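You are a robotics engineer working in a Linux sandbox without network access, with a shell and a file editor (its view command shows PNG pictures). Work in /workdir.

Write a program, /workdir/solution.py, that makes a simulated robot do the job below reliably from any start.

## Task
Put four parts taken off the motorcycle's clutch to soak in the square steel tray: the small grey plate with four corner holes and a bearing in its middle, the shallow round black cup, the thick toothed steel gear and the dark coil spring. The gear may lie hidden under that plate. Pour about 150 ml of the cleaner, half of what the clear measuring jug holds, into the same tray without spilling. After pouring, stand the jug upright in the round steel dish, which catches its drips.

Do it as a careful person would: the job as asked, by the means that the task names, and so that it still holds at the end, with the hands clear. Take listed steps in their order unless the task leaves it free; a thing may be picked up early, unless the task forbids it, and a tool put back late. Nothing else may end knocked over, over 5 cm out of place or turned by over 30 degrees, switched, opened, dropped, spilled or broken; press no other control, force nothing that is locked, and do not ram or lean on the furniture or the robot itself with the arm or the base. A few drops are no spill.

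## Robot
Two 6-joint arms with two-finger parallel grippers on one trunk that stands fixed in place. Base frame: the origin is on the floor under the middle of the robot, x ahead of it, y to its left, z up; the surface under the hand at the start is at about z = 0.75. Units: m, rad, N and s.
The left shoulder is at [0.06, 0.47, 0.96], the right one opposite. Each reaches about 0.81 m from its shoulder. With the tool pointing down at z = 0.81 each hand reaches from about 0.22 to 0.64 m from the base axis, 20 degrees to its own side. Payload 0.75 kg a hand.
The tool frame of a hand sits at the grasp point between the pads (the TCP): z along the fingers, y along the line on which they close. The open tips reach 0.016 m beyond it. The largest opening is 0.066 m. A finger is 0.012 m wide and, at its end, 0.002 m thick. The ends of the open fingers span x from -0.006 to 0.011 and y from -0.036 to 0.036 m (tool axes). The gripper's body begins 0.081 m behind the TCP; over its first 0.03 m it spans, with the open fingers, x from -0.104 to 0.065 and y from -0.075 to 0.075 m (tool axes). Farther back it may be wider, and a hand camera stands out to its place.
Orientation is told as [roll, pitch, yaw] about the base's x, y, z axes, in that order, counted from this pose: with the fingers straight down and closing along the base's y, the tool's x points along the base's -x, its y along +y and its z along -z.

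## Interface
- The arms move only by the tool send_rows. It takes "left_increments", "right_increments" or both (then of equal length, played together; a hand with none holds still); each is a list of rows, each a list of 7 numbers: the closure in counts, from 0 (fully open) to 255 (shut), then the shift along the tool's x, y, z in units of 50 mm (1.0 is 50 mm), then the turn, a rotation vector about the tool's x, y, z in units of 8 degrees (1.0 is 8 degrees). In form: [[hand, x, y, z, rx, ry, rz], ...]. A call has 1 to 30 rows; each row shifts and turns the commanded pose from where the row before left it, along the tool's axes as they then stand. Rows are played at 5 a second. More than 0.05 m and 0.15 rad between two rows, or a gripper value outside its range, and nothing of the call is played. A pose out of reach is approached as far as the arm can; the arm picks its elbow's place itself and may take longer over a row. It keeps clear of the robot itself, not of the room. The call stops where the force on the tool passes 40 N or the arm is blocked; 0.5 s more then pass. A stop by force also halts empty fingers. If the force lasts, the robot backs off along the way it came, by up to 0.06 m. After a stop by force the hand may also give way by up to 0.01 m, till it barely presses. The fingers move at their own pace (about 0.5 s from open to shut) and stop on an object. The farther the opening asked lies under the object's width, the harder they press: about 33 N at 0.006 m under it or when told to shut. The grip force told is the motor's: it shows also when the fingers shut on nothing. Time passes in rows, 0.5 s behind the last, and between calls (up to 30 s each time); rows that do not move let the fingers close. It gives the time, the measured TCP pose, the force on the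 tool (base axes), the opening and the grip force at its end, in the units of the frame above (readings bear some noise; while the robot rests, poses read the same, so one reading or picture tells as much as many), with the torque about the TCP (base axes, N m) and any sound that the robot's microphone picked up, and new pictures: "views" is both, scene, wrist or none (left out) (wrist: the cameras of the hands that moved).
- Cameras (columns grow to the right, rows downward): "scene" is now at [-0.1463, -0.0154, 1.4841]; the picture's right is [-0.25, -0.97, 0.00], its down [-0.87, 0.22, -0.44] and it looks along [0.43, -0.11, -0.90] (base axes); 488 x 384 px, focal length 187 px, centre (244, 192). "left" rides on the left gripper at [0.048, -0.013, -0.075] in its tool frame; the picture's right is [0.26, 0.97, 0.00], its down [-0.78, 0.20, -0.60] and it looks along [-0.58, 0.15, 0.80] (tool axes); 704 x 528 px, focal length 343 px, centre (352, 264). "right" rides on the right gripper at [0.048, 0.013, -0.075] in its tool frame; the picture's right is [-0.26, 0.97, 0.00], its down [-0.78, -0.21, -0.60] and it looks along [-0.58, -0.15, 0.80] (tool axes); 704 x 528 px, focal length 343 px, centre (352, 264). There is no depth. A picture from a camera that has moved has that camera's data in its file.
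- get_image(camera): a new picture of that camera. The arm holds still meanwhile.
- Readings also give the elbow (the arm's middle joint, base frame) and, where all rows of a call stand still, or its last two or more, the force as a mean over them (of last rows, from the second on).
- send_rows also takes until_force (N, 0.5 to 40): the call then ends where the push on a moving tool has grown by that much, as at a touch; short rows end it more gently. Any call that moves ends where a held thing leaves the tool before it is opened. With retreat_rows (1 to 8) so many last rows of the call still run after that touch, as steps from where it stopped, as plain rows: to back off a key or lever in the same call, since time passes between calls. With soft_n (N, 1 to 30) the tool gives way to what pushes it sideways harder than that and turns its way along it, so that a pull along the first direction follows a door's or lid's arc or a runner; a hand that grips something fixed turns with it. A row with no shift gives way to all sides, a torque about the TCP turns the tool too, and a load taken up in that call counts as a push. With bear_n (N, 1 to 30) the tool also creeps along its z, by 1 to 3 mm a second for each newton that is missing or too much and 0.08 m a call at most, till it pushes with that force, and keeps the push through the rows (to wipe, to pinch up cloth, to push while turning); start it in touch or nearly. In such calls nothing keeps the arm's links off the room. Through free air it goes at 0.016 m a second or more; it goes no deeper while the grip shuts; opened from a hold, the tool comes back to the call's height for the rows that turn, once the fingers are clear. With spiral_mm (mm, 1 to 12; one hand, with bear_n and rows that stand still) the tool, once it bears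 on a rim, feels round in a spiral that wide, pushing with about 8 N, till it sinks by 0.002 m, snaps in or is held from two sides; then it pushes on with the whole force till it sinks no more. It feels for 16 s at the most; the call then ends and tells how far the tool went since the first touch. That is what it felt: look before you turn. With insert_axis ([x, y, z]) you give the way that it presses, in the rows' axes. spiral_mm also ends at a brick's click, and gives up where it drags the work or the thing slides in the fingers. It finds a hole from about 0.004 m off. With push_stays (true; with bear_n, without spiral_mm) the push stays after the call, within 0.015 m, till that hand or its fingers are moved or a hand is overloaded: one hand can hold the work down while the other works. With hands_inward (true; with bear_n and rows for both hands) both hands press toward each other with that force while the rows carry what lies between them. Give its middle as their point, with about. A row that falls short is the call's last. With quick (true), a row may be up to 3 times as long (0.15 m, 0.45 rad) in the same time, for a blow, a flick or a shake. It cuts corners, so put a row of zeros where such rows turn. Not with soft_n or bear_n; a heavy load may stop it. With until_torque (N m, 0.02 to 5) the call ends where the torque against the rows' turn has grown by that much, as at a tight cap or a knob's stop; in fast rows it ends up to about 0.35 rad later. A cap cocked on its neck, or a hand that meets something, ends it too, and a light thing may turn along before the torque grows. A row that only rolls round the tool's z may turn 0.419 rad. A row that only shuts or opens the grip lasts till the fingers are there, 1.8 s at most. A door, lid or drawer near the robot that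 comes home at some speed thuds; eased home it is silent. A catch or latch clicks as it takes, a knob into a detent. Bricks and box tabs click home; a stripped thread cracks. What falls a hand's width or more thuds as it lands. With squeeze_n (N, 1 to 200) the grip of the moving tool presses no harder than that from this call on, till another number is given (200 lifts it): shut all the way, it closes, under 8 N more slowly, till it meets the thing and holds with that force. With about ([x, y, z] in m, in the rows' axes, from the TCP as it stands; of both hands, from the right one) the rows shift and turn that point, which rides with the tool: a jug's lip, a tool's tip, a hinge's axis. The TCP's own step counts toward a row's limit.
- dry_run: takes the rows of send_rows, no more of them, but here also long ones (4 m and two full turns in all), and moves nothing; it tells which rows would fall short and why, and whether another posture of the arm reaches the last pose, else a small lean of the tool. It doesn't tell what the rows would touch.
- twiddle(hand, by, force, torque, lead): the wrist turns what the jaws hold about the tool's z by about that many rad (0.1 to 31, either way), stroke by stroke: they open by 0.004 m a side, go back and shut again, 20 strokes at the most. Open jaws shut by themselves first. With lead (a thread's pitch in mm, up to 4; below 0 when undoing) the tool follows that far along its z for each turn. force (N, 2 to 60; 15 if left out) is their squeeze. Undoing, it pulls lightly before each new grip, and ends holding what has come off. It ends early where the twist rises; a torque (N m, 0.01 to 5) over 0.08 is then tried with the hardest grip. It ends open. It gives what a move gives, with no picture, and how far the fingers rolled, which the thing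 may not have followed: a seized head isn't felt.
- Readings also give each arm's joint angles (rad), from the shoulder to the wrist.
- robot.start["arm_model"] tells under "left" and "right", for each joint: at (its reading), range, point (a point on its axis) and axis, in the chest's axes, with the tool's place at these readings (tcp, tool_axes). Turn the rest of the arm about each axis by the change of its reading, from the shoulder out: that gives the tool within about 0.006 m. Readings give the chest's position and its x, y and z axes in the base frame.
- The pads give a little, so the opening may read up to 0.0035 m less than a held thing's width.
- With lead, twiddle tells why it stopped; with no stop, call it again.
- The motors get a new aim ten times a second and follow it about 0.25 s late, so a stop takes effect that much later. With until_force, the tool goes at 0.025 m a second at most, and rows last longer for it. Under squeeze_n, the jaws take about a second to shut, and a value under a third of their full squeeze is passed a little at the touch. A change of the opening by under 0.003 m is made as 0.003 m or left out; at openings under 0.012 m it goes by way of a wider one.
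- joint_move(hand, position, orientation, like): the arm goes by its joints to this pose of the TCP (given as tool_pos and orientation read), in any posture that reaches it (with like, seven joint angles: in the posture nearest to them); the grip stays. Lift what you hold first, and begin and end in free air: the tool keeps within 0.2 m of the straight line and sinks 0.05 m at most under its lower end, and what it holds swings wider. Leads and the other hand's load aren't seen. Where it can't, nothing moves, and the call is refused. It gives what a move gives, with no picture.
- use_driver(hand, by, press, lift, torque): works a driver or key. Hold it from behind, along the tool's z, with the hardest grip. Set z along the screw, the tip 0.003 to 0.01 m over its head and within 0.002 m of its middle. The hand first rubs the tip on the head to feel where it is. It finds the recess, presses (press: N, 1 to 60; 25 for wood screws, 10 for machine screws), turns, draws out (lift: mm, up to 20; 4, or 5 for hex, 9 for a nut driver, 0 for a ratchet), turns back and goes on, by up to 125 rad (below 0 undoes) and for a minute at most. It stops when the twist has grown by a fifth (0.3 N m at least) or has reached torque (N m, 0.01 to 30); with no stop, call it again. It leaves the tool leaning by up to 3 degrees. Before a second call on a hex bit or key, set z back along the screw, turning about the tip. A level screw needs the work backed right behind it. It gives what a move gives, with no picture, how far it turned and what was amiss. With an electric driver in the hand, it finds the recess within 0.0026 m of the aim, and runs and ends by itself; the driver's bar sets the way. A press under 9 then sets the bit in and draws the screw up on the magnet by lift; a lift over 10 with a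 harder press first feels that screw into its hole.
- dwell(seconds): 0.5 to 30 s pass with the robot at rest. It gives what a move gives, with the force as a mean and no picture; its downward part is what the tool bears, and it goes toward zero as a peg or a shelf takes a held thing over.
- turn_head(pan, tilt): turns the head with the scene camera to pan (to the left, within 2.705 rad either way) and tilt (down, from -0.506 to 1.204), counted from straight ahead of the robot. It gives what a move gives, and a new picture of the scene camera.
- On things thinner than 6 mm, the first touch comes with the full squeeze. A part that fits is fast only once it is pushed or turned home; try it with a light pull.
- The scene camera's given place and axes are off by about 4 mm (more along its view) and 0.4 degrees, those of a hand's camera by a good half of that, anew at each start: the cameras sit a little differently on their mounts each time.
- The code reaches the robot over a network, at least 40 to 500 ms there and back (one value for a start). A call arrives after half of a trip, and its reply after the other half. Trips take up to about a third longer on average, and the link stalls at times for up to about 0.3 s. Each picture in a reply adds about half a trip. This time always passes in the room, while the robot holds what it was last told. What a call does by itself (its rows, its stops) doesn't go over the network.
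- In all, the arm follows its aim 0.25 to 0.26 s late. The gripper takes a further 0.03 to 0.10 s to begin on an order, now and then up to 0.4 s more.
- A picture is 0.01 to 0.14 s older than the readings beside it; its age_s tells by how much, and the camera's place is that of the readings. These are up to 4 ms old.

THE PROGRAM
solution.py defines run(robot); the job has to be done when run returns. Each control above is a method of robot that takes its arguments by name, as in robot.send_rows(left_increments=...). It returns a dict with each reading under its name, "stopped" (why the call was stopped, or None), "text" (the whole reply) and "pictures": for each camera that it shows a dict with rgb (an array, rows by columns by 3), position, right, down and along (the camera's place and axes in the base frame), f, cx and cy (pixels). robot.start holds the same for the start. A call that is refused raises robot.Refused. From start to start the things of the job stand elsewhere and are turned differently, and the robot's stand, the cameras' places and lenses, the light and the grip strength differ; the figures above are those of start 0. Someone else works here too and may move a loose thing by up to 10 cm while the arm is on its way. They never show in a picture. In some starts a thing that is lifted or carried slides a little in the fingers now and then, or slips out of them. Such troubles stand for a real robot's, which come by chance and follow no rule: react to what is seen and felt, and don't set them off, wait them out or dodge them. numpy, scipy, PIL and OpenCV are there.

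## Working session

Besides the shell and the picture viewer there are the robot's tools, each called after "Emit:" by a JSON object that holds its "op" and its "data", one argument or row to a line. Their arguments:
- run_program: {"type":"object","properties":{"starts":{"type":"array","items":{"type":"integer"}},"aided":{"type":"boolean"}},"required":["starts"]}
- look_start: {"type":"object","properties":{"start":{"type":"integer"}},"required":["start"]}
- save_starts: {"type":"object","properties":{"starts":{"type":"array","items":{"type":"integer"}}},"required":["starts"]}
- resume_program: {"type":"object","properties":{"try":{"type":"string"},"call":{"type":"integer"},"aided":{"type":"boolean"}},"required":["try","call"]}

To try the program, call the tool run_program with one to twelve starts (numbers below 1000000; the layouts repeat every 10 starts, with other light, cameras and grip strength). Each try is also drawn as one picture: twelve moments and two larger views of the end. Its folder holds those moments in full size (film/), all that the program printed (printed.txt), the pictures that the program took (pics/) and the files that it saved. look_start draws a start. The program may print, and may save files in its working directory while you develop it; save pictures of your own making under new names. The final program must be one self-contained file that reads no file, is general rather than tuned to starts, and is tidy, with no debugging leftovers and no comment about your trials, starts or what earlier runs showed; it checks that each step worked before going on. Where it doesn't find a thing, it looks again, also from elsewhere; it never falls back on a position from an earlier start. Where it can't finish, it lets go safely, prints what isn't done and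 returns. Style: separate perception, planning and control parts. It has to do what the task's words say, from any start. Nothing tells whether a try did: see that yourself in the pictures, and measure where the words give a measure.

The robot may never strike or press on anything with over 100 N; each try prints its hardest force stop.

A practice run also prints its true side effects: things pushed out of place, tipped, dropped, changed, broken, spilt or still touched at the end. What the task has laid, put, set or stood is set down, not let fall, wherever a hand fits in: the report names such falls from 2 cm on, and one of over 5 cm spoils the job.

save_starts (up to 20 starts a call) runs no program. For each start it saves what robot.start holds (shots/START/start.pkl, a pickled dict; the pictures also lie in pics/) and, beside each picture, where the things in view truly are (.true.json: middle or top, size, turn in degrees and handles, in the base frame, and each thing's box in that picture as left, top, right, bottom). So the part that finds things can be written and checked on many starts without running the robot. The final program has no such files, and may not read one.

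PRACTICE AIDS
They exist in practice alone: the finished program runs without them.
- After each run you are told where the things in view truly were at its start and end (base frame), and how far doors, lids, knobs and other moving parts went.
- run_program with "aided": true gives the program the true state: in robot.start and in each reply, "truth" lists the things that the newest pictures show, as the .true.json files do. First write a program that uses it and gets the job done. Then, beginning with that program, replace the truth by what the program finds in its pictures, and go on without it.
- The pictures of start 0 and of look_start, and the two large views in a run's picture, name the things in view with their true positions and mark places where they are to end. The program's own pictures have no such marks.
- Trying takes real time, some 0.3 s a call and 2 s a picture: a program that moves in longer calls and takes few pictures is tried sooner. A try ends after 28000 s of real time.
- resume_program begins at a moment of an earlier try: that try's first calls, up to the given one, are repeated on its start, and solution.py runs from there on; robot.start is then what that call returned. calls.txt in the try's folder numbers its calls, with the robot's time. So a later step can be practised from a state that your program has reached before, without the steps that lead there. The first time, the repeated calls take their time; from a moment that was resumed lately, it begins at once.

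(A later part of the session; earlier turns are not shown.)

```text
right [ 3.  9. 12.  1. -7.  7.] [ 3.  9. 12.  1.  0.  7.] [ 0.  0.  0.  0. -8.  0.]
right [ 2.  1.  9. -6. -0.  0.] [ 3. 10. 12. -5. -0.  8.] [ 2.  0.  9.  0. -8.  0.]
right [ -4.  19. -11. -12.  17.   1.] [-1. 10.  1. -5. -0.  8.] [  2.  19.   9. -13.   9.   0.]
right [ -0.   7. -12.   9.   8.  -1.] [-1. 17.  1. -5.  7.  8.] [ 2. 19. -3. -4.  9. -1.]
right [ -3.  -5.  -0.   8. -10.  -3.] [-1. 17.  1. -5.  7.  8.] [-1. 14. -3.  5. -1. -4.]
right [ 2. -0.  5. -3.  5.  0.] [ 1. 17.  7. -5.  7.  8.] [-1. 14. -3.  2.  4. -4.]
right [  1.  -3.   5.  13.  -6. -10.] [ 1. 17. 11.  8.  7. -1.] [ 0. 11. -3.  2. -2. -4.]
support 6 8.783133029937744
[-0.26  0.59 -0.49 -0.05  2.09 -2.06] [-0.5  0.7 -0.5] [-0.07 -0.11  0.03]
[-0.84  0.1  -0.28  3.3   1.24  0.49] [ 1.9  0.2 -2.1] [-0.03 -0.24  0.01]
plate left [-0.04  0.01  0.18] err [-2.6 -0.6 -2.1]
plate left [-0.1   0.    0.17] err [ 1.8  0.1 -1. ]
plate left [-0.06  0.1   0.16] err [-4.1 -1.5 -6.4]
spring left [-0.03  0.01  0.17] err [ 0.6 -1.9  1.2]
spring left [-0.02 -0.06  0.16] err [-0.4  1.2  0.1]
tray left [ 0.2  -0.02  0.21] err [ 3.2  3.  -1.7]
tray left [-0.08 -0.11  0.29] err [-0.8  0.   1.6]
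jug left [-0.22 -0.01  0.09] err [-1.8 -0.1  0.9]
jug left [-0.2   0.09  0.09] err [-0.8  2.2 -1. ]
jug left [-0.14  0.16  0.1 ] err [-1.8 -1.  -0.1]
jug right [-0.2   0.04  0.16] err [ 0.9 -2.1  1.6]
jug right [-0.19 -0.11  0.18] err [-0.7  1.2  0.7]
jug right [-0.01 -0.14  0.24] err [ 2.  -1.1 -0. ]
dish right [-0.05 -0.13  0.24] err [ 0.6  1.  -1. ]
dish right [-0.15 -0.13  0.21] err [-3.1 -0.6 -0.9]
69 130.0

start 4: the program ran to its end; ended at 129 s after 69 calls; force stops 0; side effects: none; picture: runs/011_start4/film.png
truly, at the start (base frame, m): clutch lifter plate middle [0.582, 0.016, 0.774], turned -112.0 degrees; steel soaking tray middle [0.305, 0.057, 0.77], turned -170.0 degrees; oil spinner cup middle [0.535, -0.006, 0.76], turned -90.0 degrees; primary drive gear middle [0.589, 0.029, 0.76], turned -90.0 degrees; used clutch spring middle [0.522, 0.15, 0.759], turned -90.0 degrees; measuring jug middle [0.339, -0.15, 0.822], turned -90.0 degrees; steel bolt dish middle [0.49, -0.22, 0.766], turned -90.0 degrees; wire brush middle [0.215, -0.32, 0.77], turned 88.0 degrees; blue plastic scraper middle [0.324, -0.294, 0.761], turned 85.0 degrees; socket extension bar middle [0.594, 0.202, 0.763], turned -90.0 degrees; black side panel middle [0.603, 0.001, 0.762], turned -90.0 degrees; steel socket middle [0.631, 0.072, 0.764], turned -163.0 degrees; clutch flange bolt middle [0.617, -0.016, 0.757], turned 75.0 degrees; clutch flange bolt middle [0.636, 0.021, 0.758], turned 56.0 degrees; clutch flange bolt middle [0.636, 0.007, 0.757], turned 61.0 degrees; clutch flange bolt middle [0.633, -0.005, 0.757], turned 64.0 degrees
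truly, at the end (base frame, m): clutch lifter plate middle [0.582, 0.016, 0.774], turned -112.0 degrees; steel soaking tray middle [0.305, 0.057, 0.77], turned -170.0 degrees; oil spinner cup middle [0.535, -0.006, 0.76], turned -90.0 degrees; primary drive gear middle [0.589, 0.029, 0.76], turned -90.0 degrees; used clutch spring middle [0.522, 0.15, 0.759], turned -90.0 degrees; measuring jug middle [0.339, -0.15, 0.822], turned -90.0 degrees; steel bolt dish middle [0.49, -0.22, 0.766], turned -90.0 degrees; blue plastic scraper middle [0.324, -0.294, 0.761], turned 85.0 degrees; new friction plate middle [0.465, -0.548, 0.76], turned -57.0 degrees; new friction plate middle [0.465, -0.547, 0.757], turned -68.0 degrees; new friction plate middle [0.465, -0.546, 0.754], turned -79.0 degrees; new friction plate middle [0.465, -0.545, 0.751], turned -90.0 degrees; small washer middle [0.633, -0.275, 0.751], turned -90.0 degrees; wire brush middle [0.215, -0.32, 0.77], turned 88.0 degrees; low round stool middle [0.516, 0.503, 0.833], turned -90.0 degrees; oily grey rag middle [0.24, -0.6, 0.758], its own corners [[0.301, -0.523, 0.751], [0.335, -0.612, 0.751], [0.211, -0.706, 0.751], [0.151, -0.589, 0.749]], 72% lying open
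[ 0.006   0.0289 -0.0064 -0.0015  0.0001  0.0089]
[ 0.0047  0.0246 -0.0017 -0.0033  0.0047  0.0078]
left [-2.  7.  7.  3.  3.  8.] [-2.  7.  7.  3.  0.  8.] [0. 0. 0. 0. 0. 0.]
left [ 1.  3. 14. -7. -0. -7.] [-2. 11.  7. -5. -0.  1.] [ 1.  0. 14.  0.  0.  0.]
left [-1. 13.  0. -2.  4. -1.] [-4. 11.  7. -5. -0.  0.] [ 1. 13. 14. -4.  4.  0.]
left [ -0.   7. -17.   6.   8.  -2.] [-4. 18.  7. -5.  8.  0.] [ 1. 13. -3.  2.  4. -2.]
left [ -0.  -4.   3.   2. -10.   5.] [-4. 18. 10. -5.  8.  0.] [ 1.  9. -3.  5. -6.  3.]
left [ 2.  2. -2.  1.  7. -6.] [-2. 18.  9. -5.  8.  0.] [ 1. 10. -3.  5.  1. -3.]
left [-3. -2.  0. 18. -6. -8.] [-2. 18.  9. 13.  8. -8.] [-3.  9. -3.  5. -5. -3.]
right [ 0. 17.  3.  3. -4.  2.] [ 0. 17.  3.  3.  0.  2.] [ 0.  0.  0.  0. -5.  0.]
right [ 3. -6.  7. -8. -0.  6.] [ 0. 10.  3. -5. -0.  8.] [ 3.  0.  7.  0. -5.  0.]
right [  0.   7.  12. -12.   6.  -0.] [ 1. 10. 15. -5. -0.  8.] [  3.   7.   7. -14.   1.   0.]
right [-2.  0.  4. 11. -2. -1.] [-2. 11. 15. -5. -3.  8.] [ 3.  7. 12. -3.  1. -1.]
right [-2.  6. -9.  6. -5.  3.] [-2. 11.  6. -5. -3.  8.] [ 0. 13. 12.  4. -4.  2.]
right [ 3. -3.  6. -6.  5. -2.] [ 2. 11. 12. -5. -3.  8.] [ 0. 10. 12. -2.  1.  0.]
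right [ 2.  1. -4. 14.  2. -5.] [ 2. 11.  8.  9. -3.  4.] [ 2. 11. 12. -2.  3.  0.]
support 7 5.068347454071045
[ 1.22  0.5  -0.45 -0.97 -2.92  2.89] [-3.3 -0.8  1.6] [-0.17 -0.23 -0.05]
[-1.6  -0.36  0.21  2.04  1.43 -1.  ] [ 0.1  1.3 -0.1] [-0.15 -0.16 -0.02]
plate left [-0.04  0.01  0.18] err [-2.2 -0.9  1.9]
plate left [-0.1   0.01  0.17] err [ 0.9  1.5 -2.4]
plate left [-0.05  0.11  0.16] err [ 0.   0.8 -4.9]
spring left [-0.03  0.02  0.17] err [1.6 0.6 1.9]
spring left [-0.03 -0.05  0.16] err [-1.6  2.4  0.6]
tray left [0.11 0.18 0.24] err [ 0.9 -0.7  0.9]
tray left [0.03 0.12 0.29] err [ 1.1 -1.4  0.1]
jug left [-0.09  0.17  0.13] err [-0.1  0.7  1. ]
jug left [0.03 0.2  0.13] err [-1.   1.6 -1.2]
jug left [-0.18  0.11  0.17] err [-0.3 -0.1 -2. ]
jug right [-0.19 -0.11  0.18] err [ 1.   0.8 -0.5]
jug right [-0.03 -0.17  0.22] err [-0.4  0.5  0.2]
jug right [-0.09 -0.09  0.3 ] err [-0.7 -1.3 -0.5]
dish right [ 0.03 -0.11  0.21] err [-1.2 -0.2 -4.3]
dish right [-0.08 -0.15  0.23] err [1.  0.  1.7]
69 129.0

start 5: the program ran to its end; ended at 160 s after 69 calls; force stops 0; side effects: none; picture: runs/011_start5/film.png
truly, at the start (base frame, m): clutch lifter plate middle [0.582, 0.066, 0.774], turned -112.0 degrees; steel soaking tray middle [0.321, 0.247, 0.77], turned 104.0 degrees; oil spinner cup middle [0.535, 0.044, 0.76], turned -90.0 degrees; primary drive gear middle [0.589, 0.079, 0.76], turned -90.0 degrees; used clutch spring middle [0.522, 0.2, 0.759], turned -90.0 degrees; measuring jug middle [0.281, 0.028, 0.822], turned 144.0 degrees; steel bolt dish middle [0.486, -0.257, 0.766], turned 138.0 degrees; wire brush middle [0.215, -0.27, 0.77], turned 88.0 degrees; blue plastic scraper middle [0.324, -0.244, 0.761], turned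 85.0 degrees; socket extension bar middle [0.594, 0.252, 0.763], turned -90.0 degrees; small nut middle [0.554, 0.393, 0.752], turned -80.0 degrees; low round stool middle [0.516, 0.553, 0.833], turned -90.0 degrees
truly, at the end (base frame, m): clutch lifter plate middle [0.582, 0.066, 0.774], turned -112.0 degrees; steel soaking tray middle [0.321, 0.247, 0.77], turned 104.0 degrees; oil spinner cup middle [0.535, 0.044, 0.76], turned -90.0 degrees; primary drive gear middle [0.589, 0.079, 0.76], turned -90.0 degrees; used clutch spring middle [0.522, 0.2, 0.759], turned -90.0 degrees; measuring jug middle [0.281, 0.028, 0.822], turned 144.0 degrees; steel bolt dish middle [0.486, -0.257, 0.766], turned 138.0 degrees; blue plastic scraper middle [0.324, -0.244, 0.761], turned 85.0 degrees; new friction plate middle [0.465, -0.498, 0.76], turned -57.0 degrees; new friction plate middle [0.465, -0.497, 0.757], turned -68.0 degrees; new friction plate middle [0.465, -0.496, 0.754], turned -79.0 degrees; new friction plate middle [0.465, -0.495, 0.751], turned -90.0 degrees; wire brush middle [0.215, -0.27, 0.77], turned 88.0 degrees; oily grey rag middle [0.24, -0.55, 0.758], its own corners [[0.301, -0.473, 0.751], [0.335, -0.562, 0.751], [0.211, -0.656, 0.751], [0.151, -0.539, 0.749]], 72% lying open; small washer middle [0.633, -0.225, 0.751], turned -90.0 degrees; low round stool middle [0.516, 0.553, 0.833], turned -90.0 degrees
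[ 0.0044  0.0288 -0.0065 -0.0002  0.0102  0.0014]
[ 0.0045  0.0234 -0.0024 -0.0009  0.0016  0.0055]
left [ 1. 13.  8.  3. -9.  8.] [ 1. 13.  8.  3.  0.  8.] [ 0.  0.  0.  0. -9.  0.]
left [ 1. -1.  7. -9. -0. -4.] [ 1. 12.  8. -6. -0.  4.] [ 1.  0.  7.  0. -9.  0.]
left [-3. 16.  0. -4. 11. -4.] [-1. 12.  9. -6. -0.  0.] [ 1. 16.  7. -5.  3.  0.]
left [ 1. -0. -0.  3. -1. -5.] [-0. 12.  9. -6. -1.  0.] [ 1. 16.  7. -2.  3. -5.]
left [-0. -3. -3.  4. -5.  5.] [-0. 12.  6. -6. -1.  0.] [ 1. 13.  7.  1. -3. -0.]
left [-1. -4.  6.  1. -0.  1.] [-2. 12. 12. -6. -1.  0.] [ 1.  9.  7.  3. -3.  1.]
left [ 0.  1. -3. 13.  2. -2.] [-2. 12.  9.  9. -1. -1.] [ 1. 10.  7.  3. -1.  1.]
right [ 2. 10.  8.  1.  1.  7.] [ 2. 10.  8.  1.  0.  7.] [0. 0. 0. 0. 0. 0.]
right [-1.  2.  9. -5.  2. -7.] [ 2. 12.  8. -3.  2. -0.] [-1.  0.  9.  0.  0.  0.]
right [ -1.  11.   0. -12.   2.  10.] [ 1. 12.  8. -3.  2. 10.] [ -1.  11.   9. -12.   2.   0.]
right [-1. -3.  4.  9. -4. -3.] [ 0.  9.  8. -3. -2. 10.] [-1. 11. 13. -3.  2. -3.]
right [  1.  -5.   4.   5. -10.   5.] [ 0.  9. 12. -3. -2. 10.] [-0.  6. 13.  2. -8.  2.]
right [-2.  5. -4.  4.  9. -8.] [-1.  9.  8. -3. -2. 10.] [-0. 11. 13.  6.  1. -6.]
right [-0. -3. -0. 14.  0. -9.] [-1.  9.  8. 11. -2.  1.] [-0.  9. 13.  6.  1. -6.]
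support 7 10.215537548065186
[-1.6   0.48 -0.17  0.86  3.71 -1.98] [ 1.5  0.3 -0.6] [0.07 0.02 0.03]
[ 0.92  0.01  0.12  0.87 -3.03 -0.28] [-1.2  0.2  4.3] [-0.21 -0.01 -0.  ]
plate left [-0.03  0.01  0.18] err [-0.9 -1.  -0.7]
plate left [-0.1   0.01  0.17] err [-0.3  2.2 -1.2]
plate left [-0.06  0.1   0.16] err [-1.3 -0.  -5.8]
spring left [-0.07  0.03  0.15] err [-0.5 -1.3  0.9]
spring left [-0.03 -0.04  0.16] err [-0.1  0.5  0.6]
tray left [ 0.2  -0.01  0.22] err [-2.6  1.3  0.6]
tray left [ 0.03 -0.13  0.32] err [0.2 1.4 0.1]
jug left [-0.08 -0.15  0.14] err [-2.3 -3.4  0.8]
jug left [-0.2  -0.02  0.15] err [-0.2 -1.5  0.7]
jug left [-0.18 -0.13  0.17] err [-0.6  1.1 -0.5]
jug right [-0.2  -0.02  0.16] err [ 1.9 -0.6 -2. ]
jug right [-0.14 -0.17  0.18] err [-0.  -1.5 -0.5]
jug right [-0.06 -0.06  0.32] err [ 1.3  1.1 -0.1]
dish right [-0.17 -0.    0.19] err [-0.5  0.2 -0.8]
dish right [-0.14 -0.09  0.22] err [-0.3  0.8  0.1]
69 159.0

start 6: the program ran to its end; ended at 138 s after 69 calls; force stops 0; side effects: none; picture: runs/011_start6/film.png
truly, at the start (base frame, m): clutch lifter plate middle [0.632, 0.066, 0.774], turned -112.0 degrees; steel soaking tray middle [0.328, 0.212, 0.77], turned 63.0 degrees; oil spinner cup middle [0.585, 0.044, 0.76], turned -90.0 degrees; primary drive gear middle [0.639, 0.079, 0.76], turned -90.0 degrees; used clutch spring middle [0.572, 0.2, 0.759], turned -90.0 degrees; measuring jug middle [0.389, -0.1, 0.822], turned -90.0 degrees; steel bolt dish middle [0.524, -0.3, 0.766], turned 16.0 degrees; wire brush middle [0.265, -0.27, 0.77], turned 88.0 degrees; blue plastic scraper middle [0.374, -0.244, 0.761], turned 85.0 degrees
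truly, at the end (base frame, m): clutch lifter plate middle [0.632, 0.066, 0.774], turned -112.0 degrees; steel soaking tray middle [0.328, 0.212, 0.77], turned 63.0 degrees; oil spinner cup middle [0.585, 0.044, 0.76], turned -90.0 degrees; primary drive gear middle [0.639, 0.079, 0.76], turned -90.0 degrees; measuring jug middle [0.389, -0.1, 0.822], turned -90.0 degrees; steel bolt dish middle [0.524, -0.3, 0.766], turned 16.0 degrees; blue plastic scraper middle [0.374, -0.244, 0.761], turned 85.0 degrees; wire brush middle [0.265, -0.27, 0.77], turned 88.0 degrees; new friction plate middle [0.515, -0.498, 0.76], turned -57.0 degrees; new friction plate middle [0.515, -0.497, 0.757], turned -68.0 degrees; new friction plate middle [0.515, -0.496, 0.754], turned -79.0 degrees; new friction plate middle [0.515, -0.495, 0.751], turned -90.0 degrees; black side panel middle [0.653, 0.051, 0.762], turned -90.0 degrees; low round stool middle [0.566, 0.553, 0.833], turned -90.0 degrees; muddy exhaust silencer middle [0.865, -0.479, 0.818], turned -83.0 degrees; steel socket middle [0.681, 0.122, 0.764], turned -163.0 degrees
[ 0.0053  0.0271 -0.0025 -0.0013  0.005   0.0083]
[ 0.0052  0.0277 -0.0034  0.0018  0.0083  0.0011]
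left [-0. 13.  4.  1.  2.  7.] [-0. 13.  4.  1.  0.  7.] [0. 0. 0. 0. 1. 0.]
left [ 2.  2.  2. -6.  4. -3.] [-0. 14.  4. -5.  4.  4.] [2. 0. 2. 0. 1. 0.]
left [-1. 13.  6. -8.  2.  0.] [-1. 14. 11. -5.  4.  4.] [ 2. 13.  2. -8.  3.  0.]
left [ 2.  2. -3.  5. -0.  1.] [ 0. 16. 11. -5.  4.  4.] [ 2. 13. -1. -3.  3.  1.]
left [-1.  3. -7.  4. -5. -1.] [ 0. 16.  4. -5.  4.  4.] [ 1. 16. -1.  1. -2. -0.]
left [ 1. -2.  9.  0.  5. -1.] [ 1. 16. 13. -5.  4.  4.] [ 1. 14. -1.  1.  3. -1.]
left [-1. -2. -2.  9. -5.  2.] [ 1. 16. 11.  6.  4.  6.] [-1. 12. -1.  1. -2. -1.]
right [-1. 12.  9. -0. -3.  2.] [-1. 12.  9. -0.  0.  2.] [ 0.  0.  0.  0. -3.  0.]
right [ 2.  0.  8. -4. -2. -0.] [-1. 12.  9. -4. -2.  2.] [ 2.  0.  8.  0. -3.  0.]
right [ 1. 12.  5. -2. -3. -3.] [ 0. 12. 14. -4. -2. -1.] [ 2. 12.  8. -2. -6.  0.]
right [-1.  4. -9.  0.  5. -2.] [-1. 16. 14. -4.  3. -1.] [ 2. 12. -1. -2. -6. -2.]
right [-1. -1. -7.  5.  2. -1.] [-1. 16.  7. -4.  3. -1.] [ 0. 11. -1.  3. -4. -3.]
right [-1. -3.  8. -1. -0.  6.] [-1. 16. 14. -4.  3. -1.] [ 0.  8. -1.  2. -4.  3.]
right [ 0.  3. -2.  9.  2.  8.] [-1. 16. 12.  6.  3.  7.] [ 0. 11. -1.  2. -2.  3.]
support 7 5.547237157821655
[ 0.99  0.32 -0.39 -1.47 -0.29 -1.22] [-2.7 -0.1  4.1] [-0.18 -0.14  0.02]
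[-0.67 -0.17  0.06  0.74  1.21  0.67] [-2.6  1.7  3.8] [0.19 0.29 0.01]
plate left [-0.03  0.01  0.18] err [-0.6  0.6  1.6]
plate left [-0.1   0.    0.17] err [-0.4 -0.  -1.3]
plate left [-0.06  0.1   0.16] err [ 0.4  2.1 -7.1]
spring left [ 0.01 -0.03  0.15] err [0.  0.1 1.6]
spring left [-0.03  0.02  0.17] err [0.3 0.9 0.4]
tray left [ 0.2  -0.02  0.22] err [ 2.1 -0.7  6.2]
tray left [ 0.02 -0.13  0.32] err [ 0.5 -0.6  1.9]
jug left [-0.22 -0.    0.08] err [-2.5  0.3 -6.3]
jug left [-0.2   0.09  0.09] err [-1.4 -0.4 -1.7]
jug left [-0.15  0.16  0.09] err [-2.3  2.6 -2.6]
jug right [-0.19 -0.11  0.18] err [-0.7 -0.8  1.7]
jug right [-0.18  0.1   0.21] err [ 0.3  0.4 -1.8]
jug right [-0.12  0.18  0.16] err [-0.  -3.4 -0.3]
dish right [0.06 0.02 0.26] err [-0.7  0.1 -2.7]
dish right [0.05 0.12 0.25] err [2.1 1.8 2. ]
69 137.7

start 7: the program ran to its end; ended at 136 s after 69 calls; force stops 0; side effects: none; picture: runs/011_start7/film.png
truly, at the start (base frame, m): clutch lifter plate middle [0.632, 0.066, 0.774], turned -112.0 degrees; steel soaking tray middle [0.381, 0.102, 0.77], turned 5.0 degrees; oil spinner cup middle [0.585, 0.044, 0.76], turned -90.0 degrees; primary drive gear middle [0.639, 0.079, 0.76], turned -90.0 degrees; used clutch spring middle [0.572, 0.2, 0.759], turned -90.0 degrees; measuring jug middle [0.389, -0.1, 0.822], turned -90.0 degrees; steel bolt dish middle [0.564, -0.308, 0.766], turned -176.0 degrees; wire brush middle [0.265, -0.27, 0.77], turned 88.0 degrees; blue plastic scraper middle [0.374, -0.244, 0.761], turned 85.0 degrees; black side panel middle [0.653, 0.051, 0.762], turned -90.0 degrees; clutch flange bolt middle [0.667, 0.034, 0.757], turned 75.0 degrees; clutch flange bolt middle [0.683,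 0.045, 0.757], turned 64.0 degrees; socket extension bar middle [0.644, 0.253, 0.763], turned -90.0 degrees; small washer middle [0.683, -0.225, 0.751], turned -90.0 degrees; clutch flange bolt middle [0.686, 0.057, 0.757], turned 61.0 degrees
truly, at the end (base frame, m): clutch lifter plate middle [0.632, 0.066, 0.774], turned -112.0 degrees; steel soaking tray middle [0.381, 0.102, 0.77], turned 5.0 degrees; oil spinner cup middle [0.585, 0.044, 0.76], turned -90.0 degrees; primary drive gear middle [0.639, 0.079, 0.76], turned -90.0 degrees; measuring jug middle [0.389, -0.1, 0.822], turned -90.0 degrees; steel bolt dish middle [0.564, -0.308, 0.766], turned -176.0 degrees; new friction plate middle [0.515, -0.498, 0.76], turned -57.0 degrees; new friction plate middle [0.515, -0.497, 0.757], turned -68.0 degrees; new friction plate middle [0.515, -0.496, 0.754], turned -79.0 degrees; blue plastic scraper middle [0.374, -0.244, 0.761], turned 85.0 degrees; new friction plate middle [0.515, -0.495, 0.751], turned -90.0 degrees; wire brush middle [0.265, -0.27, 0.77], turned 88.0 degrees; small washer middle [0.683, -0.225, 0.751], turned -90.0 degrees; oily grey rag middle [0.29, -0.55, 0.758], its own corners [[0.351, -0.473, 0.751], [0.386, -0.562, 0.751], [0.261, -0.656, 0.751], [0.201, -0.539, 0.749]], 72% lying open; low round stool middle [0.565, 0.553, 0.833], turned -90.0 degrees; muddy exhaust silencer middle [0.865, -0.479, 0.818], turned -83.0 degrees
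[ 0.0035  0.0267 -0.0009  0.002   0.0048  0.0063]
[ 0.004   0.0306 -0.0057  0.0008 -0.0013  0.0068]
left [ 0. 15.  9.  1. -5.  3.] [ 0. 15.  9.  1.  0.  3.] [ 0.  0.  0.  0. -6.  0.]
left [ 0. -4. 13. -4. -3. -4.] [ 0. 11.  9. -3. -3. -1.] [ 0.  0. 13.  0. -6.  0.]
left [ 1. 14.  3. -8.  4.  7.] [ 1. 11. 12. -3. -3.  6.] [ 0. 13. 13. -9. -1.  0.]
left [-1. -4.  2.  8. -1.  2.] [ 0.  7. 12. -3. -5.  6.] [ 0. 13. 15. -1. -1.  2.]
left [ 0. -3. -2.  5. -2.  1.] [ 0.  7. 11. -3. -5.  6.] [ 0. 11. 15.  3. -3.  2.]
left [-0.  1. -2. -1.  7. -6.] [-0.  7.  8. -3. -5.  6.] [ 0. 12. 15.  2.  3. -3.]
left [-0. -0. -1. 13. -1. -6.] [-0.  7.  7. 10. -5.  0.] [ 0. 11. 15.  2.  2. -3.]
right [ 1. 10.  2.  3.  5.  4.] [ 1. 10.  2.  3.  0.  4.] [0. 0. 0. 0. 0. 0.]
right [ 1. -2. 14. -7.  1. -4.] [ 1.  8.  2. -4.  1.  0.] [ 1.  0. 14.  0.  0.  0.]
right [ 1. 17.  5. -9.  2.  7.] [ 2.  8.  7. -4.  1.  8.] [  1.  17.  14. -11.   2.   0.]
right [-3. -3.  2. 11. -3. -3.] [-1.  6.  7. -4. -3.  8.] [ 1. 17. 16.  0.  2. -3.]
right [ 1. -4.  2.  5. -7.  4.] [-1.  6.  9. -4. -3.  8.] [ 2. 13. 16.  5. -5.  2.]
right [ 2.  1.  2. -0.  6. -2.] [ 1.  6. 10. -4. -3.  8.] [ 2. 14. 16.  5.  1.  0.]
right [-4. -2.  2.  9. -9. -1.] [ 1.  6. 12.  5. -3.  6.] [-2. 12. 16.  5. -8.  0.]
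support 5 9.964389085769653
[ 0.26  0.13  0.16 -4.    0.84  1.1 ] [-3.2 -1.1  1.6] [ 0.08 -0.23 -0.02]
[ 2.15  0.69 -0.38 -2.71 -4.95  1.9 ] [-0.2 -3.2  1.6] [-0.48 -0.12  0.03]
plate left [-0.03  0.01  0.18] err [-0.5  1.9 -4.3]
plate left [-0.1   0.    0.17] err [ 0.2  0.2 -2.1]
plate left [-0.06  0.1   0.16] err [-0.8  1.2 -3.2]
spring left [-0.04  0.02  0.17] err [-0.6  1.1 -0.4]
spring left [-0.02 -0.06  0.16] err [-1.   0.7  1.1]
tray left [0.   0.13 0.29] err [ 0.9 -0.7  2. ]
tray left [-0.2  -0.09  0.25] err [ 1.1 -4.   0.1]
jug left [-0.22 -0.    0.09] err [0.1 0.7 0.8]
jug left [-0.2   0.09  0.09] err [ 1.3  0.8 -2.8]
jug left [-0.14  0.16  0.09] err [-2.   0.5 -1.2]
jug right [-0.03 -0.17  0.22] err [ 1.  -2.3 -0. ]
jug right [-0.15 -0.21  0.2 ] err [ 0.  -0.3  1.3]
jug right [-0.22 -0.1   0.19] err [-0.1  0.4 -1.2]
dish right [-0.14  0.08  0.22] err [ 0.8 -0.5  0.5]
dish right [-0.12 -0.06  0.25] err [-1.   1.  -4.3]
69 135.8

start 8: the program ran to its end; ended at 131 s after 69 calls; force stops 0; side effects: none; picture: runs/011_start8/film.png
truly, at the start (base frame, m): clutch lifter plate middle [0.582, 0.066, 0.774], turned -112.0 degrees; steel soaking tray middle [0.324, 0.11, 0.77], turned -84.0 degrees; oil spinner cup middle [0.535, 0.044, 0.76], turned -90.0 degrees; primary drive gear middle [0.589, 0.079, 0.76], turned -90.0 degrees; used clutch spring middle [0.522, 0.2, 0.759], turned -90.0 degrees; measuring jug middle [0.339, -0.1, 0.822], turned -90.0 degrees; steel bolt dish middle [0.521, -0.173, 0.766], turned 180.0 degrees; wire brush middle [0.215, -0.27, 0.77], turned 88.0 degrees; blue plastic scraper middle [0.324, -0.244, 0.761], turned 85.0 degrees; black side panel middle [0.603, 0.051, 0.762], turned -90.0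 degrees; small washer middle [0.633, -0.225, 0.751], turned -90.0 degrees; clutch flange bolt middle [0.617, 0.034, 0.757], turned 75.0 degrees; clutch flange bolt middle [0.633, 0.045, 0.757], turned 64.0 degrees
truly, at the end (base frame, m): clutch lifter plate middle [0.582, 0.066, 0.774], turned -112.0 degrees; steel soaking tray middle [0.324, 0.11, 0.77], turned -84.0 degrees; oil spinner cup middle [0.535, 0.044, 0.76], turned -90.0 degrees; primary drive gear middle [0.589, 0.079, 0.76], turned -90.0 degrees; measuring jug middle [0.339, -0.1, 0.822], turned -90.0 degrees; steel bolt dish middle [0.521, -0.173, 0.766], turned 180.0 degrees; blue plastic scraper middle [0.324, -0.244, 0.761], turned 85.0 degrees; wire brush middle [0.215, -0.27, 0.77], turned 88.0 degrees; new friction plate middle [0.465, -0.498, 0.76], turned -57.0 degrees; new friction plate middle [0.465, -0.497, 0.757], turned -68.0 degrees; new friction plate middle [0.465, -0.496, 0.754], turned -79.0 degrees; new friction plate middle [0.465, -0.495, 0.751], turned -90.0 degrees; small washer middle [0.633, -0.225, 0.751], turned -90.0 degrees; low round stool middle [0.516, 0.553, 0.833], turned -90.0 degrees; oily grey rag middle [0.24, -0.55, 0.758], its own corners [[0.301, -0.473, 0.751], [0.335, -0.562, 0.751], [0.211, -0.656, 0.751], [0.151, -0.539, 0.749]], 72% lying open; black side panel middle [0.603, 0.051, 0.762], turned -90.0 degrees
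[ 0.0031  0.0265 -0.0041 -0.0003  0.0052  0.0021]
[ 0.0068  0.0267 -0.0062 -0.0033  0.0072  0.0079]
left [ 4. 10.  5.  1. -0.  6.] [ 4. 10.  5.  1.  0.  6.] [ 0.  0.  0.  0. -1.  0.]
left [ 2. -0. 13. -4. -3. -7.] [ 4. 10.  5. -3. -3. -1.] [ 2.  0. 13.  0. -1.  0.]
left [-2. 14.  7. -4. -4.  0.] [ 2. 10. 12. -3. -3. -0.] [ 2. 14. 13. -5. -5.  0.]
left [-2. -5. 11.  4. -0.  1.] [ 0.  4. 12. -3. -4. -0.] [ 2. 14. 24. -1. -5.  1.]
left [-1. -3. -2.  2.  1. -3.] [ 0.  4.  9. -3. -4. -0.] [ 1. 11. 24.  2. -5. -1.]
left [ 0. -0. -0. -1.  3. -1.] [ 1.  4.  9. -3. -4. -0.] [ 1. 11. 24.  1. -2. -2.]
left [ 3. -2.  2.  6.  5. 12.] [ 1.  4. 11.  3. -4. 11.] [ 5.  9. 24.  1.  3. -2.]
right [-1. 12.  6.  1. -1.  7.] [-1. 12.  6.  1.  0.  7.] [ 0.  0.  0.  0. -1.  0.]
right [ -1. -10.  20.  -3.  -3.  -3.] [-1.  2.  6. -2. -3.  3.] [-1.  0. 20.  0. -1.  0.]
right [  1.   9.   6. -11.   1.   1.] [ 1.  2. 11. -2. -3.  4.] [ -1.   9.  20. -11.  -1.   0.]
right [ -1.  14. -20.   8.   9.  -2.] [-1. 16. 11. -2.  6.  4.] [-1.  9. -0. -3. -1. -2.]
right [ 1. -1. -5.  5. -0.  3.] [-1. 16.  6. -2.  6.  4.] [ 0.  8. -0.  2. -1.  1.]
right [ 3.  4. -0.  1.  4.  1.] [ 3. 16.  5. -2.  6.  4.] [ 0. 12. -0.  3.  3.  2.]
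right [ 2. -3.  3.  5.  1. -0.] [ 3. 16.  9.  3.  6.  4.] [ 2.  9. -0.  3.  3.  2.]
support 7 6.9997735023498535
[-0.68 -0.03  0.07  1.89  0.16 -0.05] [-1.8  0.1  1.2] [0.1  0.01 0.  ]
[-0.04  0.02 -0.37  0.3   0.84  2.71] [-1.7 -0.6 -3.4] [ 0.28 -0.01  0.04]
plate left [-0.03  0.01  0.18] err [ 0.1 -0.  -4.5]
plate left [-0.1   0.01  0.17] err [2.  1.7 0.1]
plate left [-0.06  0.1   0.16] err [-2.  -0.4 -6.9]
spring left [-0.04  0.02  0.17] err [-1.8 -1.4  1. ]
spring left [-0.02 -0.05  0.17] err [-2.5  0.5 -0.4]
tray left [ 0.19 -0.05  0.22] err [ 0.   2.6 -0.4]
tray left [ 0.   -0.13  0.32] err [ 0.8 -1.2  3.3]
jug left [-0.2  -0.02  0.15] err [-1.3 -1.2 -3.6]
jug left [-0.19  0.09  0.16] err [1.9 0.9 0.5]
jug left [-0.1   0.17  0.13] err [-2.2 -1.3 -0.1]
jug right [-0.01 -0.17  0.23] err [ 1.4 -0.5  1.5]
jug right [-0.18 -0.13  0.18] err [-2.3 -0.2 -1.5]
jug right [-0.08 -0.09  0.3 ] err [ 0.3  1.8 -0.9]
dish right [-0.07 -0.1   0.25] err [-1.3 -1.9  2.7]
dish right [-0.18 -0.08  0.24] err [ 3.7 -2.1  0.4]
69 131.0

start 9: the program ran to its end; ended at 160 s after 69 calls; force stops 0; side effects: none; picture: runs/011_start9/film.png
truly, at the start (base frame, m): clutch lifter plate middle [0.582, 0.066, 0.774], turned -112.0 degrees; steel soaking tray middle [0.29, 0.216, 0.77], turned -169.0 degrees; oil spinner cup middle [0.535, 0.044, 0.76], turned -90.0 degrees; primary drive gear middle [0.589, 0.079, 0.76], turned -90.0 degrees; used clutch spring middle [0.522, 0.2, 0.759], turned -90.0 degrees; measuring jug middle [0.339, -0.1, 0.822], turned -90.0 degrees; steel bolt dish middle [0.518, -0.242, 0.766], turned 85.0 degrees; wire brush middle [0.215, -0.27, 0.77], turned 88.0 degrees; blue plastic scraper middle [0.324, -0.244, 0.761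], turned 85.0 degrees; socket extension bar middle [0.594, 0.252, 0.763], turned -90.0 degrees; black side panel middle [0.603, 0.051, 0.762], turned -90.0 degrees; steel socket middle [0.631, 0.122, 0.764], turned -163.0 degrees; clutch flange bolt middle [0.617, 0.034, 0.757], turned 75.0 degrees; clutch flange bolt middle [0.636, 0.071, 0.758], turned 56.0 degrees
truly, at the end (base frame, m): clutch lifter plate middle [0.582, 0.066, 0.774], turned -112.0 degrees; steel soaking tray middle [0.29, 0.216, 0.77], turned -169.0 degrees; oil spinner cup middle [0.535, 0.044, 0.76], turned -90.0 degrees; primary drive gear middle [0.589, 0.079, 0.76], turned -90.0 degrees; measuring jug middle [0.339, -0.1, 0.822], turned -90.0 degrees; steel bolt dish middle [0.518, -0.242, 0.766], turned 85.0 degrees; blue plastic scraper middle [0.324, -0.244, 0.761], turned 85.0 degrees; wire brush middle [0.215, -0.27, 0.77], turned 88.0 degrees; new friction plate middle [0.465, -0.498, 0.76], turned -57.0 degrees; new friction plate middle [0.465, -0.497, 0.757], turned -68.0 degrees; new friction plate middle [0.465, -0.496, 0.754], turned -79.0 degrees; new friction plate middle [0.465, -0.495, 0.751], turned -90.0 degrees; small washer middle [0.633, -0.225, 0.751], turned -90.0 degrees; oily grey rag middle [0.24, -0.55, 0.758], its own corners [[0.301, -0.473, 0.751], [0.335, -0.562, 0.751], [0.211, -0.656, 0.751], [0.151, -0.539, 0.749]], 72% lying open; low round stool middle [0.516, 0.553, 0.833], turned -90.0 degrees; black side panel middle [0.603, 0.051, 0.762], turned -90.0 degrees
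[ 0.0065  0.0265 -0.0046 -0.0025  0.0078  0.0095]
[ 0.0051  0.0288 -0.0071  0.0004  0.0079  0.01  ]
left [ 3.  8.  8.  1. -1.  8.] [3. 8. 8. 1. 0. 8.] [ 0.  0.  0.  0. -2.  0.]
left [ 1.  2. 10. -3. -3. -1.] [ 3. 10.  8. -2. -3.  7.] [ 1.  0. 10.  0. -2.  0.]
left [-3. 10.  1. -6.  7. -4.] [ 0. 10.  9. -2. -3.  4.] [ 1. 10. 10. -7.  5.  0.]
left [  2.  13. -25.   1.  17.  -2.] [ 2. 23.  9. -2. 14.  4.] [  1.  10. -15.  -6.   5.  -2.]
left [-2.  4. -6.  9. -5.  0.] [ 2. 23.  3. -2. 14.  4.] [ -0.  14. -15.   4.   0.  -2.]
left [-2.  1.  5. -3.  1. -1.] [-0. 23.  8. -2. 14.  4.] [ -0.  15. -15.   1.   1.  -3.]
left [-0. -2. -2. 11. -0.  2.] [-0. 23.  6. 10. 14.  5.] [ -0.  13. -15.   1.   0.  -3.]
right [ 0. 15.  1.  5. -3.  7.] [ 0. 15.  1.  5.  0.  7.] [ 0.  0.  0.  0. -4.  0.]
right [ -0.  -8.  17. -11.  -3.  -8.] [ 0.  7.  1. -6. -3. -1.] [-0.  0. 17.  0. -4.  0.]
right [  0.  11.   9. -13.   7.  12.] [ 0.  7. 10. -6. -3. 11.] [ -0.  11.  17. -14.   4.   0.]
right [ 0.  3. -1. 14. -2. -0.] [ 1.  9. 10. -6. -5. 11.] [-0. 11. 16. -0.  4. -0.]
right [  2.  -7.   8.   3. -11.  -1.] [ 1.  9. 18. -6. -5. 11.] [ 2.  4. 16.  3. -7. -1.]
right [ 1.  7. -6. -0.  7. -0.] [ 2.  9. 12. -6. -5. 11.] [ 2. 10. 16.  2. -0. -2.]
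right [ 2.  2. -4. 10.  5. -6.] [ 2.  9.  7.  4. -5.  5.] [ 4. 13. 16.  2.  4. -2.]
support 7 6.343169689178467
[-0.16  0.18 -0.21  4.08 -4.36  3.09] [-0.7 -1.4  3.8] [-0.04 -0.49 -0.05]
[-0.63  0.58 -0.31 -1.93  0.45  3.21] [ 1.7 -0.8 -3.4] [ 0.26 -0.02  0.05]
plate left [-0.03  0.01  0.19] err [0.6 0.1 6.1]
plate left [-0.1   0.01  0.17] err [ 0.5  1.4 -1.6]
plate left [-0.06  0.1   0.16] err [-1.6 -0.5 -6.5]
spring left [-0.03  0.02  0.17] err [1.  0.4 2.2]
spring left [ 0.   -0.04  0.15] err [-1.8 -2.3 -0.7]
tray left [ 0.19 -0.04  0.22] err [-0.1 -0.3  0.3]
tray left [ 0.09 -0.15  0.29] err [ 2.1  0.8 -0.4]
jug left [-0.2   0.    0.13] err [-0.7  1.5  1.5]
jug left [-0.19  0.09  0.16] err [-2.3 -0.4  0.4]
jug left [-0.09  0.17  0.13] err [ 2.1  1.  -1.1]
jug right [-0.2   0.03  0.16] err [-0.4 -1.8 -3.2]
jug right [-0.18 -0.13  0.18] err [1.6 1.7 1.9]
jug right [-0.   -0.14  0.24] err [ 0.6 -0.8 -2.2]
dish right [-0.12 -0.12  0.18] err [ 0.5 -0.9 -0.1]
dish right [-0.17 -0.03  0.24] err [-0.2 -0.1 -0. ]
69 159.6

start 12: the program ran to its end; ended at 146 s after 69 calls; force stops 0; side effects: none; picture: runs/011_start12/film.png
truly, at the start (base frame, m): clutch lifter plate middle [0.582, 0.066, 0.774], turned -112.0 degrees; steel soaking tray middle [0.312, 0.25, 0.77], turned -4.0 degrees; oil spinner cup middle [0.535, 0.044, 0.76], turned -90.0 degrees; primary drive gear middle [0.589, 0.079, 0.76], turned -90.0 degrees; used clutch spring middle [0.522, 0.2, 0.759], turned -90.0 degrees; measuring jug middle [0.288, -0.021, 0.822], turned 101.0 degrees; steel bolt dish middle [0.513, -0.224, 0.766], turned 91.0 degrees; small nut middle [0.554, 0.393, 0.752], turned -80.0 degrees; low round stool middle [0.516, 0.553, 0.833], turned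 -90.0 degrees; socket extension bar middle [0.594, 0.252, 0.763], turned -90.0 degrees; wire brush middle [0.215, -0.27, 0.77], turned 88.0 degrees; blue plastic scraper middle [0.324, -0.244, 0.761], turned 85.0 degrees; short steel bar middle [0.656, 0.206, 0.755], turned -90.0 degrees; black side panel middle [0.603, 0.051, 0.762], turned -90.0 degrees; steel socket middle [0.631, 0.122, 0.764], turned -163.0 degrees; clutch flange bolt middle [0.617, 0.034, 0.757], turned 75.0 degrees
truly, at the end (base frame, m): clutch lifter plate middle [0.582, 0.066, 0.774], turned -112.0 degrees; steel soaking tray middle [0.312, 0.25, 0.77], turned -4.0 degrees; oil spinner cup middle [0.535, 0.044, 0.76], turned -90.0 degrees; primary drive gear middle [0.589, 0.079, 0.76], turned -90.0 degrees; used clutch spring middle [0.522, 0.2, 0.759], turned -90.0 degrees; measuring jug middle [0.288, -0.021, 0.822], turned 101.0 degrees; steel bolt dish middle [0.513, -0.224, 0.766], turned 91.0 degrees; blue plastic scraper middle [0.324, -0.244, 0.761], turned 85.0 degrees; black side panel middle [0.603, 0.051, 0.762], turned -90.0 degrees; wire brush middle [0.215, -0.27, 0.77], turned 88.0 degrees; small washer middle [0.633, -0.225, 0.751], turned -90.0 degrees; steel socket middle [0.631, 0.122, 0.764], turned -163.0 degrees; low round stool middle [0.516, 0.553, 0.833], turned -90.0 degrees; socket extension bar middle [0.594, 0.252, 0.763], turned -90.0 degrees; worn friction plate middle [0.739, 0.109, 0.757], turned -56.0 degrees; short steel bar middle [0.656, 0.206, 0.755], turned -90.0 degrees
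[ 0.002   0.0273 -0.0029  0.0008  0.0001  0.0068]
[ 0.0074  0.0285 -0.0057 -0.0018  0.0088  0.0114]
left [ 1. 12.  7.  4.  2.  6.] [ 1. 12.  7.  4.  0.  6.] [0. 0. 0. 0. 0. 0.]
left [  1.  -6.  15. -11.  -2.  -4.] [ 1.  6.  7. -7. -2.  2.] [ 1.  0. 15.  0.  0.  0.]
left [ 2. 10. 13. -2. -5. -5.] [ 2.  6. 20. -7. -2. -3.] [ 1. 10. 15. -3. -5.  0.]
left [-2. -3. 10.  1. -8.  5.] [  0.   3.  20.  -7. -10.  -3.] [ 1. 10. 25. -2. -5.  5.]
left [  1.  -1. -12.   4.   4.  -9.] [  0.   3.   8.  -7. -10.  -3.] [ 2.  9. 25.  1. -2. -4.]
left [-4. -0. 15. -3. -3.  6.] [ -3.   3.  23.  -7. -10.  -3.] [ 2.  9. 25. -2. -5.  2.]
left [-2.  2. -9.  9. -3. 12.] [ -3.   3.  14.   4. -10.   9.] [ 0. 10. 25. -2. -7.  2.]
right [ 4.  5. 13.  2. -4.  8.] [ 4.  5. 13.  2.  0.  8.] [ 0.  0.  0.  0. -4.  0.]
right [ 1.  4. 10. -7. -0. -9.] [ 4.  9. 13. -5. -0. -1.] [ 1.  0. 10.  0. -4.  0.]
right [-3. 11.  0. -6.  3.  3.] [ 1.  9. 13. -5. -0.  2.] [ 1. 11. 10. -7. -1.  0.]
right [-2. -2.  6.  6. -7. -1.] [-1.  7. 13. -5. -8.  2.] [ 1. 11. 16. -2. -1. -1.]
right [-0. -1. -0.  4. -6.  4.] [-1.  7. 13. -5. -8.  2.] [ 1. 10. 16.  2. -7.  3.]
right [ 1.  2. -7.  1. 10. -5.] [ 0.  7.  6. -5. -8.  2.] [ 1. 12. 16.  3.  2. -2.]
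right [ 1.  3. -3. 17.  2. -7.] [ 0.  7.  4. 12. -8. -5.] [ 1. 15. 16.  3.  5. -2.]
support 7 7.856240510940552
[-0.39  0.26 -0.7   2.29 -2.05 -2.05] [ 1.6 -2.  -1.7] [ 0.26 -0.08  0.03]
[-0.25 -0.08 -0.01 -0.78 -1.14  0.43] [3.4 0.9 3.3] [-0.08  0.11  0.01]
plate left [-0.04  0.01  0.18] err [-3.3 -0.8 -5.3]
plate left [-0.1   0.01  0.17] err [ 0.9 -0.5 -0.4]
plate left [-0.06  0.1   0.16] err [-1.9 -1.  -5.9]
spring left [-0.07  0.03  0.15] err [-0.8 -0.7  2.8]
spring left [-0.03 -0.04  0.16] err [-0.8  0.  -2.8]
tray left [ 0.2  -0.01  0.22] err [-0.2  3.1  0.6]
tray left [ 0.03 -0.13  0.32] err [0.4 1.9 2.1]
jug left [-0.19  0.1   0.16] err [-2.7  0.9 -3.9]
jug left [-0.22 -0.05  0.15] err [-0.5 -1.6  2.3]
jug left [0.2  0.14 0.18] err [-0.1 -0.9 -1. ]
jug right [-0.21 -0.01  0.16] err [-0.4 -1.8 -3.8]
jug right [-0.15 -0.16  0.18] err [ 0.6 -3.3 -2. ]
jug right [-0.18  0.09  0.21] err [1.5 0.7 0.6]
dish right [-0.17 -0.01  0.19] err [-0.2  1.6 -0.6]
dish right [-0.1   0.17  0.21] err [ 0.9 -0.5  2.1]
69 145.9

start 15: the program ran to its end; ended at 142 s after 69 calls; force stops 0; side effects: none; picture: runs/011_start15/film.png
truly, at the start (base frame, m): clutch lifter plate middle [0.582, 0.066, 0.774], turned -112.0 degrees; steel soaking tray middle [0.321, 0.247, 0.77], turned 104.0 degrees; oil spinner cup middle [0.535, 0.044, 0.76], turned -90.0 degrees; primary drive gear middle [0.589, 0.079, 0.76], turned -90.0 degrees; used clutch spring middle [0.522, 0.2, 0.759], turned -90.0 degrees; measuring jug middle [0.281, 0.029, 0.822], turned 144.0 degrees; steel bolt dish middle [0.486, -0.257, 0.766], turned 138.0 degrees; wire brush middle [0.215, -0.27, 0.77], turned 88.0 degrees; blue plastic scraper middle [0.324, -0.244, 0.761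], turned 85.0 degrees; black side panel middle [0.603, 0.051, 0.762], turned -90.0 degrees; clutch flange bolt middle [0.617, 0.034, 0.757], turned 75.0 degrees; clutch flange bolt middle [0.633, 0.045, 0.757], turned 64.0 degrees; clutch flange bolt middle [0.636, 0.057, 0.757], turned 61.0 degrees; clutch flange bolt middle [0.636, 0.071, 0.758], turned 56.0 degrees; steel socket middle [0.631, 0.122, 0.764], turned -163.0 degrees; small washer middle [0.633, -0.225, 0.751], turned -90.0 degrees
truly, at the end (base frame, m): clutch lifter plate middle [0.582, 0.066, 0.774], turned -112.0 degrees; steel soaking tray middle [0.321, 0.247, 0.77], turned 104.0 degrees; oil spinner cup middle [0.535, 0.044, 0.76], turned -90.0 degrees; primary drive gear middle [0.589, 0.079, 0.76], turned -90.0 degrees; used clutch spring middle [0.522, 0.2, 0.759], turned -90.0 degrees; measuring jug middle [0.281, 0.029, 0.822], turned 144.0 degrees; steel bolt dish middle [0.486, -0.257, 0.766], turned 138.0 degrees; blue plastic scraper middle [0.324, -0.244, 0.761], turned 85.0 degrees; new friction plate middle [0.465, -0.498, 0.76], turned -57.0 degrees; new friction plate middle [0.465, -0.497, 0.757], turned -68.0 degrees; new friction plate middle [0.465, -0.496, 0.754], turned -79.0 degrees; new friction plate middle [0.465, -0.495, 0.751], turned -90.0 degrees; wire brush middle [0.215, -0.27, 0.77], turned 88.0 degrees; oily grey rag middle [0.24, -0.55, 0.758], its own corners [[0.301, -0.473, 0.751], [0.336, -0.562, 0.751], [0.211, -0.656, 0.751], [0.151, -0.539, 0.749]], 72% lying open; small washer middle [0.633, -0.225, 0.751], turned -90.0 degrees; low round stool middle [0.515, 0.553, 0.833], turned -90.0 degrees
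[ 0.0042  0.0282 -0.0049 -0.0012  0.0063  0.0071]
[ 0.0052  0.0244 -0.0047 -0.0035  0.0058  0.0093]
left [ 3. 11.  9.  2. -6. 10.] [ 3. 11.  9.  2.  0. 10.] [ 0.  0.  0.  0. -8.  0.]
left [ 2.  3.  2. -5.  6. -6.] [ 3. 14.  9. -4.  6.  3.] [ 2.  0.  2.  0. -8.  0.]
left [ -2.  15.  -5. -10.  10.  -0.] [ 2. 14.  5. -4.  6.  3.] [  2.  15.   2. -10.   1.   0.]
left [-2. -1.  2.  7. -4. -0.] [-0. 13.  5. -4.  2.  3.] [ 2. 15.  4. -3.  1. -0.]
left [-2. -2.  0.  2. -1. -1.] [-0. 13.  5. -4.  2.  3.] [ 0. 14.  4. -1. -0. -1.]
left [-1. -1.  2.  2. -1.  0.] [-1. 13.  7. -4.  2.  3.] [ 0. 13.  4.  0. -1. -1.]
left [ 5. -1.  0.  6.  7.  6.] [-1. 13.  7.  4.  2. 10.] [ 5. 12.  4.  0.  6. -1.]
right [ 1.  9. 10.  4. -2.  9.] [ 1.  9. 10.  4.  0.  9.] [ 0.  0.  0.  0. -3.  0.]
right [ 1.  1. 10. -9. -0. -7.] [ 1. 10. 10. -5. -0.  2.] [ 1.  0. 10.  0. -3.  0.]
right [-3. 15. -4. -5.  4. -2.] [-1. 10.  5. -5. -0.  0.] [ 1. 15. 10. -7.  1.  0.]
right [ 2.  2.  3.  3. -2. -0.] [ 1. 12.  5. -5. -2.  0.] [ 1. 15. 13. -4.  1. -0.]
right [-3. -3. -1.  7. -1. -1.] [ 1. 12.  4. -5. -2.  0.] [-2. 12. 13.  3. -1. -1.]
right [-1. -6. 10. -1. -1.  4.] [ 0. 12. 15. -5. -2.  0.] [-2.  6. 13.  2. -2.  3.]
right [ 2.  4. -6. 10.  1.  1.] [ 0. 12.  9.  7. -2.  1.] [-0. 10. 13.  2. -1.  3.]
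support 7 8.866556882858276
[-1.65  0.48 -0.14  0.88  3.69 -2.04] [-1.3  1.8  1. ] [-0.26 -0.13  0.03]
[ 0.94  0.03  0.11  0.86 -3.04 -0.23] [2.4 0.3 0.6] [-0.   -0.12 -0.  ]
plate left [-0.03  0.01  0.18] err [ 0.8  0.  -0. ]
plate left [-0.1   0.01  0.17] err [ 0.4  0.8 -1.9]
plate left [-0.06  0.11  0.16] err [ 0.1  1.4 -5.1]
spring left [-0.04  0.02  0.17] err [-0.3  0.9 -0.5]
spring left [-0.02 -0.05  0.17] err [-2.2  2.3  0. ]
tray left [ 0.2  -0.01  0.22] err [ 0.7 -1.7  3.1]
tray left [ 0.03 -0.13  0.32] err [0.5 0.8 0.1]
jug left [-0.2  -0.02  0.15] err [ 0.1 -0.8 -1.4]
jug left [-0.14 -0.14  0.17] err [ 1.6 -3.8  4.5]
jug left [-0.19  0.09  0.16] err [-1.4 -1.2 -0.4]
jug right [-0.21 -0.02  0.16] err [0.  0.1 0.7]
jug right [-0.14 -0.17  0.18] err [-0.4 -2.  -1.8]
jug right [-0.06 -0.06  0.32] err [0.5 1.1 0.5]
dish right [-0.17 -0.    0.19] err [ 0.7  0.5 -0.4]
dish right [-0.14 -0.09  0.21] err [ 0.   0.4 -0.9]
69 141.6
```

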